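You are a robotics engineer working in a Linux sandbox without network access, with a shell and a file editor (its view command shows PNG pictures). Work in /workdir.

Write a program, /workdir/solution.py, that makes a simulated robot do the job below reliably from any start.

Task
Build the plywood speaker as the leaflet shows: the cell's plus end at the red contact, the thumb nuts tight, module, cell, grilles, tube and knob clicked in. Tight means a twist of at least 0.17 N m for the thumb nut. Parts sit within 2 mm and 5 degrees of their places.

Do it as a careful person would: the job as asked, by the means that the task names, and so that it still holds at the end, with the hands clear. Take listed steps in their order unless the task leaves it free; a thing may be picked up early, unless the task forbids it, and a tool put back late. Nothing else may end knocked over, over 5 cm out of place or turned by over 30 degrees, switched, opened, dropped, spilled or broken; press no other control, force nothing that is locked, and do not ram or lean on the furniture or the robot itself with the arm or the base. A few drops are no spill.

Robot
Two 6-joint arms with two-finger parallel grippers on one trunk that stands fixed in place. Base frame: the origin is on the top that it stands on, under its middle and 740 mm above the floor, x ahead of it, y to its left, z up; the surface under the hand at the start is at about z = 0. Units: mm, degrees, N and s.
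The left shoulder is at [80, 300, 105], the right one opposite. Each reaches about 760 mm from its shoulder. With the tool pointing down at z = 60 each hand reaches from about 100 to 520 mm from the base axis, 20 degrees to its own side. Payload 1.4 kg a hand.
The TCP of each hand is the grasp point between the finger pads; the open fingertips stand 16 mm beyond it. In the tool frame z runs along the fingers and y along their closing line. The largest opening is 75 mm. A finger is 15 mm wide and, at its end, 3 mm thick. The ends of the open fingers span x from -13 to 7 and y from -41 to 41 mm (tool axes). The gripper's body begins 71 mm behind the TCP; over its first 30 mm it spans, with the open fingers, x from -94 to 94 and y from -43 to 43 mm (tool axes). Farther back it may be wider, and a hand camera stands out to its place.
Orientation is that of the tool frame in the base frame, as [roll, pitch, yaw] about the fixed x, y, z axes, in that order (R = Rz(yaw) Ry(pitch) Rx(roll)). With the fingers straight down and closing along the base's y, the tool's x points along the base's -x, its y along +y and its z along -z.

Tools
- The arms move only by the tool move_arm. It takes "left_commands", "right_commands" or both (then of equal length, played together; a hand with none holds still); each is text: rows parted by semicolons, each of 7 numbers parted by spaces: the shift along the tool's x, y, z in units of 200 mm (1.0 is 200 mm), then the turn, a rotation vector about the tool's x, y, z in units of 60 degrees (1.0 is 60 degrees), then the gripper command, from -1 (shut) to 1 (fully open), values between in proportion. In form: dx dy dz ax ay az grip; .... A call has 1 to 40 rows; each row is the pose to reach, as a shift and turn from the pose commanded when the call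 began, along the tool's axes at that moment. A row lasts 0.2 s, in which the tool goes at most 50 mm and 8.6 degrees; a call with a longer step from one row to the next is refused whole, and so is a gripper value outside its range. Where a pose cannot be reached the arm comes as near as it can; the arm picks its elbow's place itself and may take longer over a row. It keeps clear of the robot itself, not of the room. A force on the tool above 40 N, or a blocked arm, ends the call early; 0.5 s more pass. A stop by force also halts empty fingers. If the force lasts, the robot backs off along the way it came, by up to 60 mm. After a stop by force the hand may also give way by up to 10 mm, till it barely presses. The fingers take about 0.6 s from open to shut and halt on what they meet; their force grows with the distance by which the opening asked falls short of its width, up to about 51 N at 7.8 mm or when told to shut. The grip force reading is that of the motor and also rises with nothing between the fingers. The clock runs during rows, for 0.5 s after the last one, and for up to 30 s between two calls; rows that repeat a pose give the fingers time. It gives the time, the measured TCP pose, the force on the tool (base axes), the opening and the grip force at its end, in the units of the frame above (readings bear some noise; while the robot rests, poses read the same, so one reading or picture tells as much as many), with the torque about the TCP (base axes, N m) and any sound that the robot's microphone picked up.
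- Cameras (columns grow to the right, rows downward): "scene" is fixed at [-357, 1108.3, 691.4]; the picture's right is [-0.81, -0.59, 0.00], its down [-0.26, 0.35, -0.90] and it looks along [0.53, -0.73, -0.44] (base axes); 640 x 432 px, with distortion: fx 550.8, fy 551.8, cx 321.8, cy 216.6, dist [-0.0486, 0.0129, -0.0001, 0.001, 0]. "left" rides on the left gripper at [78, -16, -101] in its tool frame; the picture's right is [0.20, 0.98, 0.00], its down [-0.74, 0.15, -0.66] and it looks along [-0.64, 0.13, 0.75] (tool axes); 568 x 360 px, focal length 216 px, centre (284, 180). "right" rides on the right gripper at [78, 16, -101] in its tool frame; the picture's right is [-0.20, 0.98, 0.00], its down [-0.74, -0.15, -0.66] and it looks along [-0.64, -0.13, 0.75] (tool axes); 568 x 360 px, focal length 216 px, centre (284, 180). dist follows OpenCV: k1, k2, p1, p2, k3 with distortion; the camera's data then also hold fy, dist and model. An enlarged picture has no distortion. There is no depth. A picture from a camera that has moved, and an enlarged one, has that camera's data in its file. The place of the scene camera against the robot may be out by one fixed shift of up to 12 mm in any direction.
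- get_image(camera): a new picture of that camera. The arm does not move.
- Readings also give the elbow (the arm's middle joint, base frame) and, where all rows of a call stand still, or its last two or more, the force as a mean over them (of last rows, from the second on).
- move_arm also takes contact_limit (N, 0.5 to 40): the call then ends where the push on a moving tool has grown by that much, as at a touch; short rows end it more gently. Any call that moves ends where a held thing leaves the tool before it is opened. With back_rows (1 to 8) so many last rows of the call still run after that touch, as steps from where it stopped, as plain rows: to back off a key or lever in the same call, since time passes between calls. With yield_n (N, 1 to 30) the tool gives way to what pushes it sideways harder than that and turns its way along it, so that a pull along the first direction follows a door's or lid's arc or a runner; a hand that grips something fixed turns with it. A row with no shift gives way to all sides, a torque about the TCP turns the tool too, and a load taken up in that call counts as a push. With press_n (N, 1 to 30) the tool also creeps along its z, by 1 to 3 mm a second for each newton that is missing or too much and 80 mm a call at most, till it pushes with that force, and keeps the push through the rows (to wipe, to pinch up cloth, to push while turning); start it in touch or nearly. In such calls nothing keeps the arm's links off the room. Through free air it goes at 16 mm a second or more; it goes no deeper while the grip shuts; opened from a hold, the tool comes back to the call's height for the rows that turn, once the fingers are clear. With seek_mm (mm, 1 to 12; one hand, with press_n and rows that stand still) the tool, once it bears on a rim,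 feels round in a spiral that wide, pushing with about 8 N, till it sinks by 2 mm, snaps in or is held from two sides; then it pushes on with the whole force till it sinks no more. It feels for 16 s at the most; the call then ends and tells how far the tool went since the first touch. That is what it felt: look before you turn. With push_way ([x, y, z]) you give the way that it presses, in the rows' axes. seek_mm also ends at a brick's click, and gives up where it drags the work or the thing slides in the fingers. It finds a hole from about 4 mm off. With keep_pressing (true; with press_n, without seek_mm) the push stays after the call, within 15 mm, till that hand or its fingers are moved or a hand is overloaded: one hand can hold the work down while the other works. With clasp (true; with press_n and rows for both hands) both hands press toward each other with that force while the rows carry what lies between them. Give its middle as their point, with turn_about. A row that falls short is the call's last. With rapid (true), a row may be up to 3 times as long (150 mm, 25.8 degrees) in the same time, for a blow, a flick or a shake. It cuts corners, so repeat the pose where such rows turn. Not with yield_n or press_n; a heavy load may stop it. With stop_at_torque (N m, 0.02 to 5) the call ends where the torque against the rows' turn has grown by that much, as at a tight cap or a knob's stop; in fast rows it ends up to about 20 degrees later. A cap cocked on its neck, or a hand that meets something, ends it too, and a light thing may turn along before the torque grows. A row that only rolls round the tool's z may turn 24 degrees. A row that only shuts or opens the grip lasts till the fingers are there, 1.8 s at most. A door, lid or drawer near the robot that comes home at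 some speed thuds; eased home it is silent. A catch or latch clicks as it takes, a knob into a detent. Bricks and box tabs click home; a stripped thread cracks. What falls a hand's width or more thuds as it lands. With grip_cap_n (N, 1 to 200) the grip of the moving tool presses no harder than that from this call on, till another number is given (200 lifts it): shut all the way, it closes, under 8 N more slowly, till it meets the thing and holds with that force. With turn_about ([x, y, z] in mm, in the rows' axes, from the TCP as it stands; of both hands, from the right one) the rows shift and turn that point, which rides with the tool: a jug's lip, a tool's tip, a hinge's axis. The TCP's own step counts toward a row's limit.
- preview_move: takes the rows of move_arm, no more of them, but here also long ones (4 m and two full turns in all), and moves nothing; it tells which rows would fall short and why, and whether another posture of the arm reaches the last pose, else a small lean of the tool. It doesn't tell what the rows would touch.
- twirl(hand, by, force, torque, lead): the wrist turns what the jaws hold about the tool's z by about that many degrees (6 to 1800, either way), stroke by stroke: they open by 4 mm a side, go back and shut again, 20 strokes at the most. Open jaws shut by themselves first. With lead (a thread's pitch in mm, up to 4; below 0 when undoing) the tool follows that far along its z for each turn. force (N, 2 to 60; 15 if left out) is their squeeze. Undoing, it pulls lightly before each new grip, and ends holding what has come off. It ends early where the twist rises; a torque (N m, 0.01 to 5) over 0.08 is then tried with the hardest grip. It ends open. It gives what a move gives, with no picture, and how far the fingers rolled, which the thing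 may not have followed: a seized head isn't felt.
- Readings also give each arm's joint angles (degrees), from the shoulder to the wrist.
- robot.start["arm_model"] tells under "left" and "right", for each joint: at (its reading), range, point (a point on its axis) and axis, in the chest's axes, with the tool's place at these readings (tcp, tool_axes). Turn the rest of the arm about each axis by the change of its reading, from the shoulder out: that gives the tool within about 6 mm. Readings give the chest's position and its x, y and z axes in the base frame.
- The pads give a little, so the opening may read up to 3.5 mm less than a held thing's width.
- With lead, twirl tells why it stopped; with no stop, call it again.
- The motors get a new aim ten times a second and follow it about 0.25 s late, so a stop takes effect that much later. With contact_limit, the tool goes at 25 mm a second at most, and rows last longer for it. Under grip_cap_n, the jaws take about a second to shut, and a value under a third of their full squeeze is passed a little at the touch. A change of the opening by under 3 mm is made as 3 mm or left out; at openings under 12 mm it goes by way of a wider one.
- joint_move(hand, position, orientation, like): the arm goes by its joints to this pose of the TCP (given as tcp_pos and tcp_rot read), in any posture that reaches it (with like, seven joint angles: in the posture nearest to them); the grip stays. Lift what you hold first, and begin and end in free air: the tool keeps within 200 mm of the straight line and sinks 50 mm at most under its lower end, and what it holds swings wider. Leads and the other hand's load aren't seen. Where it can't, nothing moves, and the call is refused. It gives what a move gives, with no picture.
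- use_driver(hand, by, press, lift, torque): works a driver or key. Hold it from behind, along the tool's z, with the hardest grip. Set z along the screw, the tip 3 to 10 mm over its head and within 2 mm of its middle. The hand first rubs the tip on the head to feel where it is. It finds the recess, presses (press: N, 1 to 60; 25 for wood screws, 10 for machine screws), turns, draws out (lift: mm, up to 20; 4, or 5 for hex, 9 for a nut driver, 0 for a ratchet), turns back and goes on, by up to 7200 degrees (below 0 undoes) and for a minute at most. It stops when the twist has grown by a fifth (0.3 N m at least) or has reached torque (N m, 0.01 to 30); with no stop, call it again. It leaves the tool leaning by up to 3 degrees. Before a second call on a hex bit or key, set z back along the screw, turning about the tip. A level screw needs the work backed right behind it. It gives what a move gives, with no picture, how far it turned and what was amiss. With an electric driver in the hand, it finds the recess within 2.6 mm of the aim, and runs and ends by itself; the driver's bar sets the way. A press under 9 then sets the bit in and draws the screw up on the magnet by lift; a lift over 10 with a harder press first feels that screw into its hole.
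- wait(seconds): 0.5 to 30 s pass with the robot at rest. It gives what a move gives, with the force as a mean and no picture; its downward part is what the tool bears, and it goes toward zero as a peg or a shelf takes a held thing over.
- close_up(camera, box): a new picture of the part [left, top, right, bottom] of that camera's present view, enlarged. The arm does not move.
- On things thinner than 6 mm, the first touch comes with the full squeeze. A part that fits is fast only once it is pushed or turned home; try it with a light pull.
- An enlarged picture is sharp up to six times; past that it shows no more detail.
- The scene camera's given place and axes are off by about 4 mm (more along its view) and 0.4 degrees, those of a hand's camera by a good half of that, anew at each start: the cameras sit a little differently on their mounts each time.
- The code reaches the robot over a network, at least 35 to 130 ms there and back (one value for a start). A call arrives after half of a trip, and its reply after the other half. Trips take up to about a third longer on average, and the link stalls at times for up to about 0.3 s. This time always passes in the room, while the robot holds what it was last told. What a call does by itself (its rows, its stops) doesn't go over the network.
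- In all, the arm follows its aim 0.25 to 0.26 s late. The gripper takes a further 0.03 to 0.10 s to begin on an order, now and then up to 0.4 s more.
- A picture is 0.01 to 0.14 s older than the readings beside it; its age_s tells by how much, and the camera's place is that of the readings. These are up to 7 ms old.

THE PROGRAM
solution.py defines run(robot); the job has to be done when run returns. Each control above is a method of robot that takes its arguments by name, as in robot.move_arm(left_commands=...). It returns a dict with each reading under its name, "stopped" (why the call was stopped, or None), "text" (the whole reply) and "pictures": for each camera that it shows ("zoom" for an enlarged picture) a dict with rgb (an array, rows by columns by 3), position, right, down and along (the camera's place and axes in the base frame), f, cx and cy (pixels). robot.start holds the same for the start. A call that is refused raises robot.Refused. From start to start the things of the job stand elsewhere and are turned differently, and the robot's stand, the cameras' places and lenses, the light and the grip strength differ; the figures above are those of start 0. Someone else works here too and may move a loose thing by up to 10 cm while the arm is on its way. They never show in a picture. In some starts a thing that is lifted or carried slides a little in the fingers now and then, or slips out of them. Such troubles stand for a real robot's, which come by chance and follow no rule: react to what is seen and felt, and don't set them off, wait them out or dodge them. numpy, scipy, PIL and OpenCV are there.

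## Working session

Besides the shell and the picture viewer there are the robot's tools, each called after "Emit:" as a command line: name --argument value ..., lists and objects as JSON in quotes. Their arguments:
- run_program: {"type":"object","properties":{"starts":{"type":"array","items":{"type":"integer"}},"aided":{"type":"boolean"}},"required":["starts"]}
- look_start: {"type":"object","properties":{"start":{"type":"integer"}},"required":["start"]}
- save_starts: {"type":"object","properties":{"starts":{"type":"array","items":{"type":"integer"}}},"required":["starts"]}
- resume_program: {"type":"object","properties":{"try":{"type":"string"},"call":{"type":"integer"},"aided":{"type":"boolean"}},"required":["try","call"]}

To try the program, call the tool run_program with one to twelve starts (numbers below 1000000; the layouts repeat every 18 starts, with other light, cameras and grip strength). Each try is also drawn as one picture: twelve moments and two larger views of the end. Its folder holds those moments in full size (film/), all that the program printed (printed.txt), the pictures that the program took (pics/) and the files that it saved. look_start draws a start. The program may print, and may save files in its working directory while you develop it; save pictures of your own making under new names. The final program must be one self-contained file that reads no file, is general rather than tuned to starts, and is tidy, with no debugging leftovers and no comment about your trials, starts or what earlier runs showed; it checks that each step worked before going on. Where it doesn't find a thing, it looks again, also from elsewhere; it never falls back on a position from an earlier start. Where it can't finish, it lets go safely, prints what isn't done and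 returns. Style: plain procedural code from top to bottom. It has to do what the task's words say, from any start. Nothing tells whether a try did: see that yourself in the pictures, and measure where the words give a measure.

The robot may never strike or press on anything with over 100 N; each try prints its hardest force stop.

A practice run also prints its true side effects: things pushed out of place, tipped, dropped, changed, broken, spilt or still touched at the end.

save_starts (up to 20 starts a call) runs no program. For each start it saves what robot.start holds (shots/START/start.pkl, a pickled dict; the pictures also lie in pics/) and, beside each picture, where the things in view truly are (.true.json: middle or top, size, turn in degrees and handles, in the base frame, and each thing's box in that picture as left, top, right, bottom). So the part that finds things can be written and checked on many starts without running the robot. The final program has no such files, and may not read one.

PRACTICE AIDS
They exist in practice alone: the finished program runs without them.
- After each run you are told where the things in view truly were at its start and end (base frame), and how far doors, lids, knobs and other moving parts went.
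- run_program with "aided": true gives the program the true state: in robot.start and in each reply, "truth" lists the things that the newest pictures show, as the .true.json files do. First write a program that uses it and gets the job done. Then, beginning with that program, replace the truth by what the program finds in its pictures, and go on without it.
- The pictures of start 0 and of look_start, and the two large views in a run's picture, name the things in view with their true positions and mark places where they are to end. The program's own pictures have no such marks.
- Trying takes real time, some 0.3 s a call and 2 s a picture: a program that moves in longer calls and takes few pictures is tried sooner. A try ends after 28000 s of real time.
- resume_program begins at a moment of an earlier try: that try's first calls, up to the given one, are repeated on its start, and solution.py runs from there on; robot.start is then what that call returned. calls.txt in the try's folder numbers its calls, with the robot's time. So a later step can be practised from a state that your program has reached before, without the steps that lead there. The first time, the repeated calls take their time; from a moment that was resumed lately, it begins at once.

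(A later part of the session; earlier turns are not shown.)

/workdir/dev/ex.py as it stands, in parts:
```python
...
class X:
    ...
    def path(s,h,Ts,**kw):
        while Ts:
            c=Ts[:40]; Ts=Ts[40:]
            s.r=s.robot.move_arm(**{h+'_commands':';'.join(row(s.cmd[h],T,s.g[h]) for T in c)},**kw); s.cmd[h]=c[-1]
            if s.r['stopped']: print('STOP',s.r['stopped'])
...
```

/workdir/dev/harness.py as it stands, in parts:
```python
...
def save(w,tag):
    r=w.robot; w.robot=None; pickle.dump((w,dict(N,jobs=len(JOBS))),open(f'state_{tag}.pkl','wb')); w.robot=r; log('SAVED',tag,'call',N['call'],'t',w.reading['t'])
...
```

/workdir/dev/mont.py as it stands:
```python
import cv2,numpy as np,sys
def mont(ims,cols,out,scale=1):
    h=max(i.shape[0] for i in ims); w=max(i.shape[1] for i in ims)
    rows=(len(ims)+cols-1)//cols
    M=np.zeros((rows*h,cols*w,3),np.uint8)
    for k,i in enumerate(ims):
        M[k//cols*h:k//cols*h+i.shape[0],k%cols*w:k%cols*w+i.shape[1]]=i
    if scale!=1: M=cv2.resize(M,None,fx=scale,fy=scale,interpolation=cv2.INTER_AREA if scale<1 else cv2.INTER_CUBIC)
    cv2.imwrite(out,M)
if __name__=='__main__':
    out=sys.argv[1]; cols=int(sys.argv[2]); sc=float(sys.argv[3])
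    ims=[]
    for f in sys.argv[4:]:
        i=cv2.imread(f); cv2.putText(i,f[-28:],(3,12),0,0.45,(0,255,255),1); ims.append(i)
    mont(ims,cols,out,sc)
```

```bash
cd /workdir
cat > /tmp/chk.py <<'E'
import numpy as np
D={
181:dict(cab=(208,9,49,-96),panel=[(208,9,73)],driver=[(199,-75,65),(216,92,65)],module=[(184,11,69)],cell=[(230,7,36)],nut=[(181,135,83),(261,127,83),(156,-109,83),(235,-118,83)],grille=[(200,-75,81),(217,93,81)],tube=[(230,7,69)],knob=[(184,11,86)]),
182:dict(cab=(193,10,49,-91),panel=[(193,10,73)],driver=[(191,-74,65),(194,94,65)],module=[(169,11,69)],nut=[(235,133,83),(155,134,83),(151,-112,83),(231,-113,83)],grille=[(191,-74,81),(194,94,81)],tube=[(215,10,69)],knob=[(169,11,86)]),
183:dict(cab=(241,1,49,-90),panel=[(240,2,73)],driver=[(240,-82,65),(241,86,65)],module=[(217,2,69)],cell=[(263,1,36)],nut=[(201,125,83),(281,124,83),(200,-121,83),(280,-122,83)],grille=[(240,-82,81),(240,86,81)],tube=[(262,2,69)],knob=[(217,2,86)]),
184:dict(cab=(245,7,49,-89),panel=[(245,8,73)],driver=[(246,-76,65),(243,92,65)],module=[(221,7,69)],nut=[(283,131,83),(203,130,83),(207,-116,83)],grille=[(247,-76,81),(243,92,81)],tube=[(267,8,69)],knob=[(221,7,86)]),
185:dict(cab=(241,57,49,-89),panel=[(241,56,73)],driver=[(242,-28,65),(240,140,65)],cell=[(263,57,36)],nut=[(200,179,83),(280,180,83),(202,-66,83),(282,-66,83)],grille=[(242,-28,81),(240,140,81)],tube=[(263,56,69)],knob=[(217,57,86)]),
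186:dict(cab=(246,-43,49,-90),panel=[(246,-43,73)],driver=[(246,-127,65),(247,41,65)],cell=[(268,-43,36)],nut=[(206,80,83),(286,80,83),(206,-166,83),(286,-166,83)],grille=[(246,-127,81),(247,41,81)],tube=[(268,-43,69)],knob=[(222,-43,86)]),
187:dict(cab=(240,5,49,-90),panel=[(240,6,73)],driver=[(240,-78,65),(240,89,65)],module=[(216,5,69)],cell=[(262,5,36)],nut=[(200,128,83),(280,128,83),(279,-118,83),(199,-118,83)],grille=[(240,-78,81),(240,90,81)],tube=[(262,6,69)],knob=[(216,5,86)]),
188:dict(cab=(197,35,49,-90),panel=[(197,35,73)],driver=[(197,-48,65),(196,119,65)],module=[(173,35,69)],cell=[(219,35,36)],nut=[(157,158,83),(237,158,83),(157,-88,83),(237,-88,83)],grille=[(198,-49,81),(196,119,81)],tube=[(219,35,69)],knob=[(173,35,86)]),
189:dict(cab=(272,102,50,-94),panel=[(272,102,75)],driver=[(266,19,66),(278,185,66)],nut=[(241,227,85),(321,222,85),(303,-24,84),(224,-18,84)],grille=[(266,18,82),(278,185,82)],tube=[(294,100,70)],knob=[(248,104,87)]),
190:dict(cab=(194,32,49,-90),panel=[(194,32,73)],driver=[(194,-52,65),(193,116,65)],cell=[(216,33,36)],nut=[(153,155,83),(233,156,83),(155,-91,83),(235,-90,83)],grille=[(194,-52,81),(193,116,81)],tube=[(216,32,69)],knob=[(170,32,86)]),
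}
N=dict(panel=[(0,0,24)],driver=[(84,0,16),(-84,0,16)],module=[(0,-24,20)],cell=[(0,22,-13)],nut=[(a*123,b*40,34) for a in(1,-1) for b in (1,-1)],grille=[(84,0,32),(-84,0,32)],tube=[(0,22,20)],knob=[(0,-24,37)])
for s,d in D.items():
    c=np.array(d['cab'][:3],float);a=np.radians(d['cab'][3]);R=np.array([[np.cos(a),-np.sin(a),0],[np.sin(a),np.cos(a),0],[0,0,1]])
    out=[]
    for k in N:
        if k in d:
            e=[min((R.T@(np.array(p)-c)-n for n in N[k]),key=np.linalg.norm) for p in d[k]]
            out.append(f"{k} xy {max(np.hypot(*v[:2]) for v in e):.1f} z {max(abs(v[2]) for v in e):.0f}")
    print(s,'; '.join(out))
E
python3 /tmp/chk.py; ls runs/055_start189/pics | wc -l; ls runs/055_start189/pics | sed -n '1,12p'; cat src/s85_nuts.py
```

```text
181 panel xy 0.0 z 0; driver xy 0.9 z 0; module xy 0.5 z 0; cell xy 0.3 z 0; nut xy 0.7 z 0; grille xy 0.9 z 0; tube xy 0.3 z 0; knob xy 0.5 z 0
182 panel xy 0.0 z 0; driver xy 0.5 z 0; module xy 0.6 z 0; nut xy 0.7 z 0; grille xy 0.5 z 0; tube xy 0.4 z 0; knob xy 0.6 z 0
183 panel xy 1.4 z 0; driver xy 1.4 z 0; module xy 1.0 z 0; cell xy 0.0 z 0; nut xy 1.4 z 0; grille xy 1.4 z 0; tube xy 1.4 z 0; knob xy 1.0 z 0
184 panel xy 1.0 z 0; driver xy 1.1 z 0; module xy 0.4 z 0; nut xy 0.7 z 0; grille xy 1.1 z 0; tube xy 0.6 z 0; knob xy 0.4 z 0
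185 panel xy 1.0 z 0; driver xy 1.1 z 0; cell xy 0.4 z 0; nut xy 1.3 z 0; grille xy 1.1 z 0; tube xy 1.4 z 0; knob xy 0.4 z 0
186 panel xy 0.0 z 0; driver xy 1.0 z 0; cell xy 0.0 z 0; nut xy 0.0 z 0; grille xy 1.0 z 0; tube xy 0.0 z 0; knob xy 0.0 z 0
187 panel xy 1.0 z 0; driver xy 1.0 z 0; module xy 0.0 z 0; cell xy 0.0 z 0; nut xy 1.0 z 0; grille xy 1.0 z 0; tube xy 1.0 z 0; knob xy 0.0 z 0
188 panel xy 0.0 z 0; driver xy 1.0 z 0; module xy 0.0 z 0; cell xy 0.0 z 0; nut xy 0.0 z 0; grille xy 1.0 z 0; tube xy 0.0 z 0; knob xy 0.0 z 0
189 panel xy 0.0 z 1; driver xy 0.8 z 0; nut xy 0.6 z 1; grille xy 0.8 z 0; tube xy 0.5 z 0; knob xy 0.3 z 0
190 panel xy 0.0 z 0; driver xy 1.0 z 0; cell xy 1.0 z 0; nut xy 1.4 z 0; grille xy 1.0 z 0; tube xy 0.0 z 0; knob xy 0.0 z 0
1178
000_left.json
000_left.png
000_right.json
000_right.png
000_scene.json
000_scene.png
003_zoom.json
003_zoom.png
004_left.json
004_left.png
006_zoom.json
006_zoom.png
# ---------------------------------------------------------------- screwing the nuts down

PITCH, TIGHT, HOLD = 0.8, 0.17, 18


def turned(axis, T, angle):
    """Tool pose T turned clockwise, as seen from above, about the z axis of a pose."""
    return axis @ pose(rz(-angle)) @ inv(axis) @ T


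def turn_margin(arm, T):
    q = joints_for(arm, T)
    return min(room(q) - 1.5, 105 - abs(q[5]), own_gap(arm.hand, q, hand_points(40)) - 8)


def free_turn(arm, axis, T, way):
    """How far the tool can turn from pose T about the axis, clockwise (1) or back (-1)."""
    angle, before = 0, turn_margin(arm, T)
    while angle < 220:
        margin = turn_margin(arm, turned(axis, T, way * (angle + 5)))
        if margin < min(before, 0):
            break
        angle, before = angle + 5, margin
    return angle


def sweep(w, hand, axis, T, angle, pace, drop=0.0, force=0.0, **options):
    """Turn the tool from pose T about the axis, following a thread down by drop and bearing on it."""
    arm = w.arms[hand]
    path = [joints_for(arm, shift(z=-drop * part) @ turned(axis, T, angle * part)) for part in eased(int(abs(angle) / pace) + 3)]
    return follow(w, hand, path, pressing(arm, force), **options)


def nut_axis(w, nut):
    return pose(w.marks["cabinet"].pose[:3, :3], pose_of(w, nut)[:3, 3])


def turning_grips(w, hand, nut):
    """Tool poses, in the nut's frame, that lie in about the longest stroke that the hand can make."""
    arm, axis, strokes = w.arms[hand], nut_axis(w, nut), []
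    for yaw in range(0, 360, 30):
        T = tool(axis[:3, 3] + [0, 0, 5], yaw)
        if turn_margin(arm, T) > 0:
            strokes.append((free_turn(arm, axis, T, 1) + free_turn(arm, axis, T, -1), inv(pose_of(w, nut)) @ T))
    if not strokes:
        raise Trouble("the hand cannot turn the nut")
    longest = max(angle for angle, _ in strokes)
    return np.array([T for angle, T in strokes if angle > longest - 15])


def hold_down(w, hand, end):
    """Bear with shut fingers on one end of the speaker, so that it cannot turn with a nut."""
    arm, cabinet = w.arms[hand], w.marks["cabinet"]
    poses = [cabinet.pose @ tool((120 * end, 0, 21), yaw) for yaw in (90, 270, 75, 105, 255, 285)]
    _, T = best_pose(arm, obstacles(w, [cabinet]), np.array(poses), 0, 15)
    if T is None:
        raise Trouble("the hand cannot hold the speaker down")
    relation, arm.grip = inv(cabinet.pose) @ T, -1.0
    reach(w, hand, raised(arm, joints_for(arm, T), 25))
    if "cabinet" not in look(w, hand):
        raise Gone(cabinet)
    straight(w, hand, shift(z=3) @ cabinet.pose @ relation)
    settle(w, hand, shift(z=3) @ cabinet.pose @ relation, 1.5, (0, 0, 16), (0.3, 0.3, 0.1))
    dip(w, hand, 5)
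    push(w, hand, HOLD)
    arm.bearing = True


def keep_holding(w, hand):
    if w.reading[hand + "_ft_force"][2] < HOLD / 3:
        resync(w, hand)
        push(w, hand, HOLD)


def regrip(w, hand, nut, way=1):
    """Open the fingers, wind them up for a stroke this way, and grip the nut again where it is seen."""
    arm = w.arms[hand]
    open_to(w, hand, 42)
    if not arm.sure:
        resync(w, hand)
    axis, T = nut_axis(w, nut), true_tool(arm)
    sweep(w, hand, axis, T, -way * free_turn(arm, axis, T, -way), 20, rapid=True)
    loosen(w, "cabinet", [1, 1, 0, 0, 0, 0.5])
    sight_in_seat(w, hand, nut, 1.5)
    T = tool(pose_of(w, nut)[:3, 3] + [0, 0, 5], heading(-true_tool(arm)[:3, 0]))
    settle(w, hand, T, 0.7, (0, 0, 10), (0.3, 0.3, 0.02))
    open_to(w, hand, 0)
    if abs(arm.gap - 20.7) > 2.5:
        raise Trouble("the fingers missed the nut")


def stroke(w, hand, nut, way, pace=7.5, **options):
    """Turn the gripped nut as far as the arm can. Returns whether the twist rose."""
    arm = w.arms[hand]
    axis, T = nut_axis(w, nut), true_tool(arm)
    angle = way * free_turn(arm, axis, T, way)
    return bool(sweep(w, hand, axis, T, angle, pace, angle * PITCH / 360, 2, rapid=pace > 8, **options))


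def twist_on(w, hand):
    """The clockwise twist that the hand holds (N m): the lower of the reading and of what the wrist's lag shows."""
    arm = w.arms[hand]
    lag = SIDE[hand] * (arm.q - arm.aim)[5] - DRAG[0, 5]
    return min(w.reading[hand + "_moment"][2], math.degrees(lag * STIFFNESS[5]) / 1000)


def tighten(w, hand, nut):
    """Turn the gripped nut on in small steps, till it holds well over the twist asked. Returns the twist reached."""
    arm = w.arms[hand]
    axis, T, twists = nut_axis(w, nut), true_tool(arm), [0.0] * 3
    for angle in range(8, min(free_turn(arm, axis, T, 1), 160), 8):
        step = joints_for(arm, turned(axis, T, angle)) - arm.q
        send(w, hand, [at_rest(arm, arm.q) + led_by(arm, step) + pressing(arm, 3)] * 3)
        twists.append(twist_on(w, hand))
        if np.mean(twists[-3:]) > 1.85 * TIGHT or min(twists[-2:]) > 2.2 * TIGHT or angle > 40 and max(twists) < 0.1:
            break
    relax(w, hand)
    return np.mean(sorted(twists)[-2:])


def screw_down(w, task):
    """Turn the nut that sits on its stud down and tight with the nearer hand, while the other holds the speaker."""
    nut = task.thing
    hand = "left" if pose_of(w, nut)[1, 3] > w.marks["cabinet"].pose[1, 3] else "right"
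    hold_down(w, OTHER[hand], -np.sign(task.seat[0, 3]))
    _, T = hover_over(w, nut, turning_grips(w, hand, nut), 38, hands=[hand])
    straight(w, hand, T)
    heights, stiff = [], False
    for _ in range(30):
        regrip(w, hand, nut)
        keep_holding(w, OTHER[hand])
        heights.append(misfit(w, nut, task.seat, (0, 0, 0))[2])
        if heights[-1] < -3.2:
            nut.pose, nut.seat, task.thing = nut.pose @ BORES["nut"][0], None, None
            raise Trouble("the nut sits upside down")
        if stiff and tighten(w, hand, nut) > 1.6 * TIGHT:
            if min(heights[-3:]) < 2.5:
                clear_hands(w)
                return
            regrip(w, hand, nut, -1)
            stroke(w, hand, nut, -1)
            raise Trouble("the nut jams before it is down")
        far = min(heights) > 1.8 and not stiff
        stiff = stroke(w, hand, nut, 1, 17 if far else 7.5, stop_at_torque=0.25 if far else 0.15)
    raise Trouble("the nut does not get tight")
```

```bash
cd /workdir && python3 - <<'E'
from PIL import Image, ImageDraw
import glob
ims=[]
for s in range(181,191):
    f=sorted(glob.glob(f'runs/055_start{s}/film/*.png'))[-1]
    im=Image.open(f).convert('RGB'); 
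    print(s,f,im.size)
    im=im.resize((400,int(400*im.size[1]/im.size[0]))); ImageDraw.Draw(im).text((3,3),str(s),fill='yellow'); ims.append(im)
w,h=ims[0].size
M=Image.new('RGB',(w*4,h*3))
for i,im in enumerate(ims): M.paste(im,(i%4*w,i//4*h))
M.save('v/a.png')
E
cat runs/055_start189/pics/004_left.json; awk '{print $1,$2,$4}' runs/055_start189/calls.txt | grep -n joint_move | head -40 | tr '\n' ';'
```

```text
181 runs/055_start181/film/11_2131s.png (640, 400)
182 runs/055_start182/film/11_1926s.png (640, 400)
183 runs/055_start183/film/11_1846s.png (640, 400)
184 runs/055_start184/film/11_1707s.png (640, 400)
185 runs/055_start185/film/11_1834s.png (640, 400)
186 runs/055_start186/film/11_1987s.png (640, 400)
187 runs/055_start187/film/11_1922s.png (640, 400)
188 runs/055_start188/film/11_1831s.png (640, 400)
189 runs/055_start189/film/11_2889s.png (640, 400)
190 runs/055_start190/film/11_2016s.png (640, 400)
{"position": [137.1, 151.5, 266.2], "right": [0.1373, 0.9905, 0.0076], "down": [0.7371, -0.1073, 0.6672], "along": [0.6617, -0.086, -0.7448], "f": 216.0, "cx": 284.0, "cy": 180.0, "age_s": 0.115}1:1 0.8 joint_move;28:28 24.5 joint_move;672:672 973.0 joint_move;679:679 983.0 joint_move;920:920 1376.3 joint_move;927:927 1386.1 joint_move;1052:1052 1608.0 joint_move;1059:1059 1615.4 joint_move;1091:1091 1681.5 joint_move;1098:1098 1689.1 joint_move;1109:1109 1710.6 joint_move;1116:1116 1719.8 joint_move;1233:1233 1917.8 joint_move;1239:1239 1926.0 joint_move;1260:1260 1963.6 joint_move;1266:1266 1970.1 joint_move;1285:1285 2001.8 joint_move;1291:1291 2007.9 joint_move;1309:1309 2038.3 joint_move;1316:1316 2045.8 joint_move;1831:1831 2852.1 joint_move;
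```

View /workdir/v/a.png

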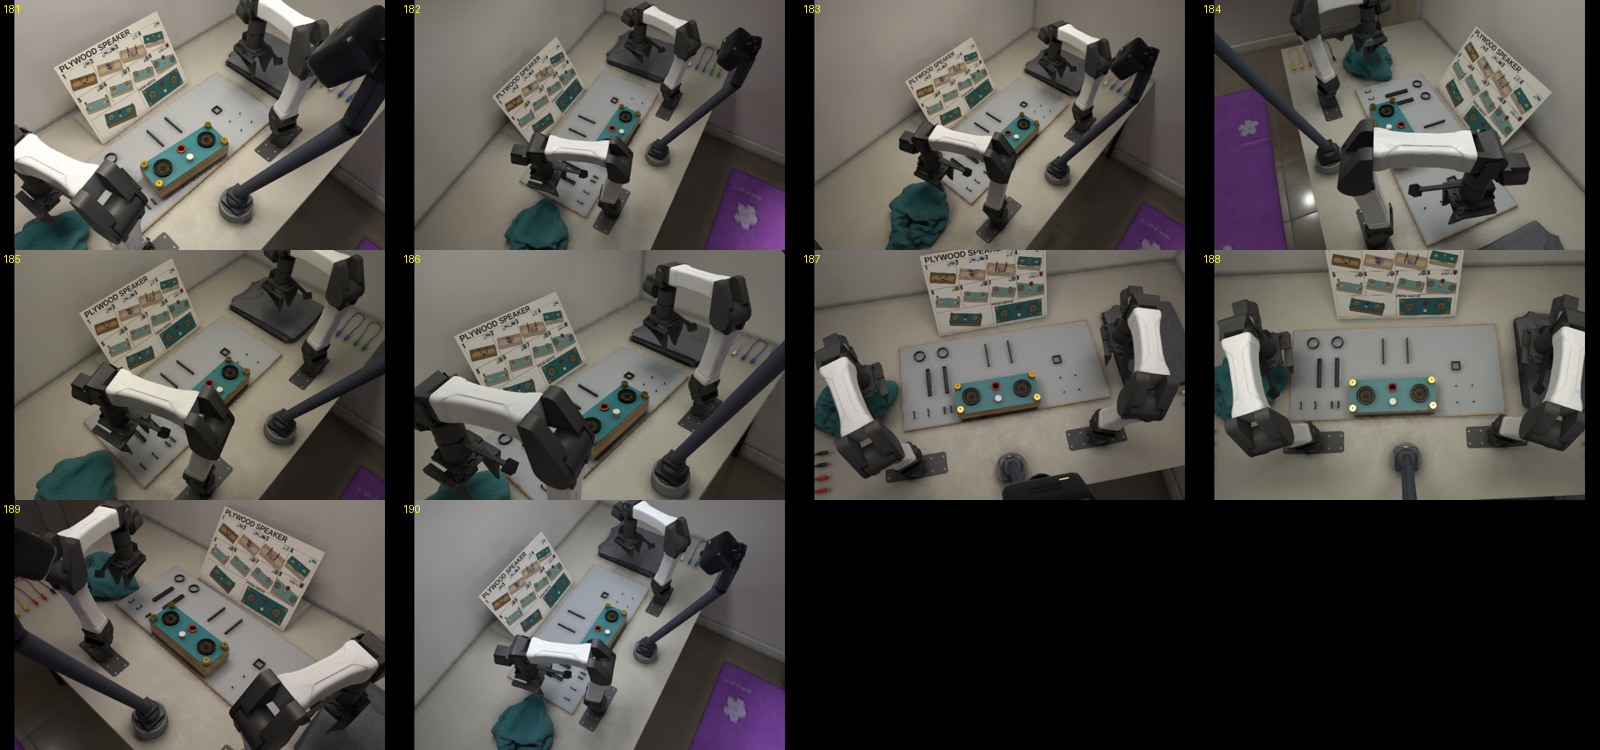

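```bash
cd /workdir && export OMP_NUM_THREADS=1 && cat > /tmp/inner.py <<'E'
import glob,cv2,numpy as np,json,sys,os
run=sys.argv[1]; starts=[int(a) for a in sys.argv[2:]]
tiles=[]
for s in starts:
    fs=sorted(glob.glob(f'runs/{run}_start{s}/pics/*_zoom.png'),key=lambda f:int(os.path.basename(f).split('_')[0]))
    best=[]
    for f in fs[:330]:
        im=cv2.imread(f); sm=cv2.resize(im,None,fx=.25,fy=.25,interpolation=cv2.INTER_AREA)
        h=cv2.cvtColor(sm,cv2.COLOR_BGR2HSV)
        m=(h[...,0]>125)&(h[...,0]<155)&(h[...,1]>90)&(h[...,2]>40)
        wood=(h[...,0]>8)&(h[...,0]<24)&(h[...,1]>90)&(h[...,2]>50)
        if m.sum()>60 and wood.mean()>.12:
            ys,xs=np.nonzero(m); best.append((f,m.sum(),np.median(xs)*4,np.median(ys)*4))
    f,n,x,y=max(best[-14:],key=lambda b:b[1])
    im=cv2.imread(f); print(s,f,n,im.shape)
    im=cv2.resize(im,(480,int(480*im.shape[0]/im.shape[1])),interpolation=cv2.INTER_AREA)
    t=np.zeros((330,480,3),np.uint8); t[:min(330,im.shape[0])]=im[:330]
    cv2.putText(t,str(s),(4,16),0,.6,(0,255,255),2); tiles.append(t)
while len(tiles)%3: tiles.append(np.zeros_like(tiles[0]))
cv2.imwrite('v/a.png',np.vstack([np.hstack(tiles[i:i+3]) for i in range(0,len(tiles),3)]))
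E
python3 /tmp/inner.py 055 181 182 183 184 185 186 187 188 189 190
```

```text
181 runs/055_start181/pics/294_zoom.png 884 (360, 568, 3)
182 runs/055_start182/pics/280_zoom.png 752 (360, 568, 3)
183 runs/055_start183/pics/200_zoom.png 836 (360, 568, 3)
184 runs/055_start184/pics/195_zoom.png 816 (360, 568, 3)
185 runs/055_start185/pics/220_zoom.png 806 (360, 568, 3)
186 runs/055_start186/pics/203_zoom.png 918 (360, 568, 3)
187 runs/055_start187/pics/224_zoom.png 869 (360, 568, 3)
188 runs/055_start188/pics/214_zoom.png 679 (360, 568, 3)
189 runs/055_start189/pics/464_zoom.png 244 (360, 568, 3)
190 runs/055_start190/pics/239_zoom.png 725 (360, 568, 3)
```

View /workdir/v/a.png

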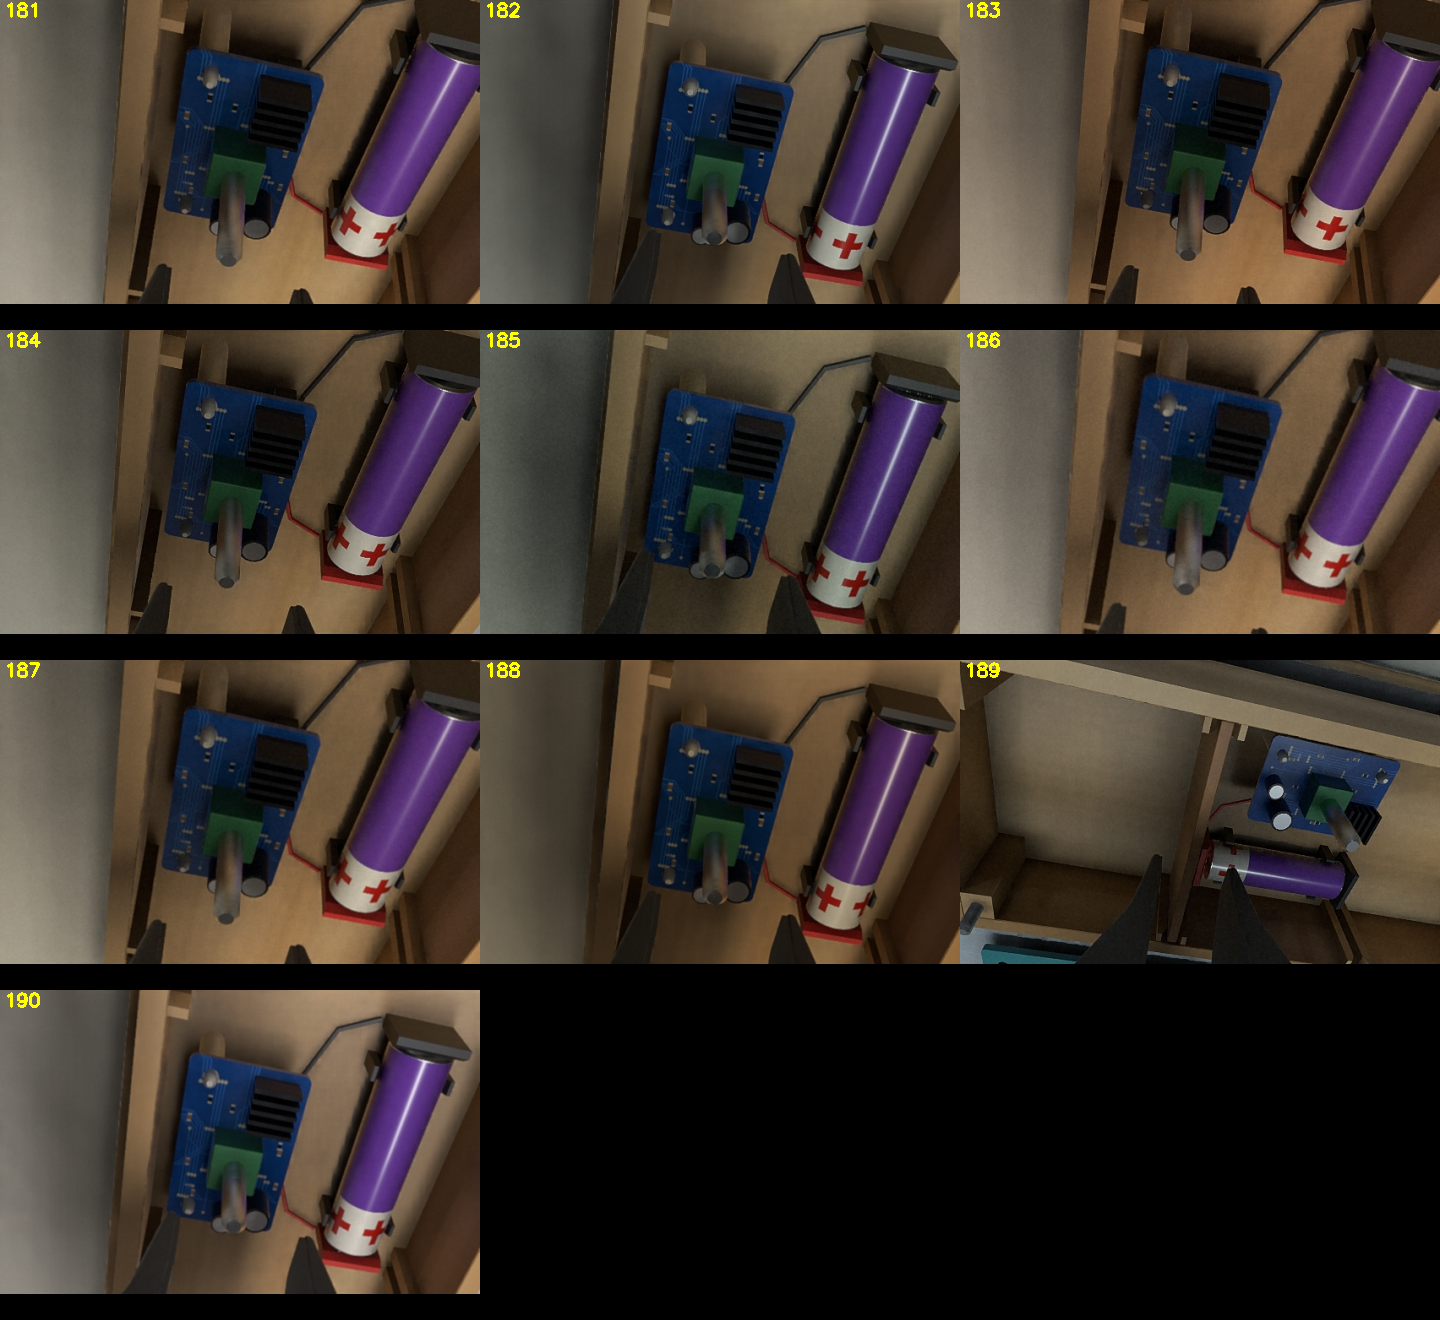

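```bash
cd /workdir && export OMP_NUM_THREADS=1 && cat > /tmp/inner2.py <<'E'
import glob,cv2,numpy as np,json,sys,os
run=sys.argv[1]; starts=[int(a) for a in sys.argv[2:]]
tiles=[]
for s in starts:
    fs=sorted(glob.glob(f'runs/{run}_start{s}/pics/*_left.png')+glob.glob(f'runs/{run}_start{s}/pics/*_right.png'),key=lambda f:int(os.path.basename(f).split('_')[0]))
    best=[]
    for f in fs[:260]:
        im=cv2.imread(f)
        h=cv2.cvtColor(im,cv2.COLOR_BGR2HSV)
        m=(h[...,0]>125)&(h[...,0]<155)&(h[...,1]>90)&(h[...,2]>40)
        wood=(h[...,0]>8)&(h[...,0]<24)&(h[...,1]>90)&(h[...,2]>50)
        n,l,st,c=cv2.connectedComponentsWithStats(m.astype(np.uint8))
        if n>1:
            i=1+np.argmax(st[1:,4]); x,y=c[i].astype(int)
            if 150<st[i,4]<3000 and wood[max(y-50,0):y+50,max(x-50,0):x+50].mean()>.25: best.append((f,st[i,4],x,y))
    print(s,[os.path.basename(b[0]) for b in best[-6:]])
    f,n,x,y=best[-3]
    im=cv2.imread(f); t=cv2.resize(im,(454,288),interpolation=cv2.INTER_AREA)
    cv2.putText(t,str(s)+' '+os.path.basename(f),(4,16),0,.5,(0,255,255),1); tiles.append(t)
while len(tiles)%3: tiles.append(np.zeros_like(tiles[0]))
cv2.imwrite('v/a.png',np.vstack([np.hstack(tiles[i:i+3]) for i in range(0,len(tiles),3)]))
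E
python3 /tmp/inner2.py 055 181 182 183 184 185 186 187 188 189 190; python3 dev/mont.py v/b.png 2 1.0 runs/055_start189/film/0[0-3]*.png
```

```text
181 ['331_left.png', '340_left.png', '353_left.png', '357_left.png', '360_left.png', '380_left.png']
182 ['262_left.png', '267_left.png', '279_left.png', '311_left.png', '320_left.png', '363_left.png']
183 ['241_left.png', '250_left.png', '265_left.png', '270_left.png', '276_left.png', '293_left.png']
184 ['227_left.png', '236_left.png', '250_left.png', '256_left.png', '263_left.png', '284_right.png']
185 ['233_left.png', '243_left.png', '246_left.png', '307_left.png']
186 ['256_left.png', '274_left.png', '289_left.png', '294_left.png', '311_left.png', '316_right.png']
187 ['260_left.png', '268_left.png', '283_left.png', '293_left.png', '297_left.png', '314_left.png']
188 ['282_left.png', '287_left.png', '302_left.png', '307_left.png', '310_left.png', '331_left.png']
189 ['396_left.png', '432_left.png', '437_left.png', '446_left.png', '527_left.png', '545_left.png']
190 ['271_left.png', '280_left.png', '294_left.png', '300_left.png', '307_left.png', '328_left.png']
```

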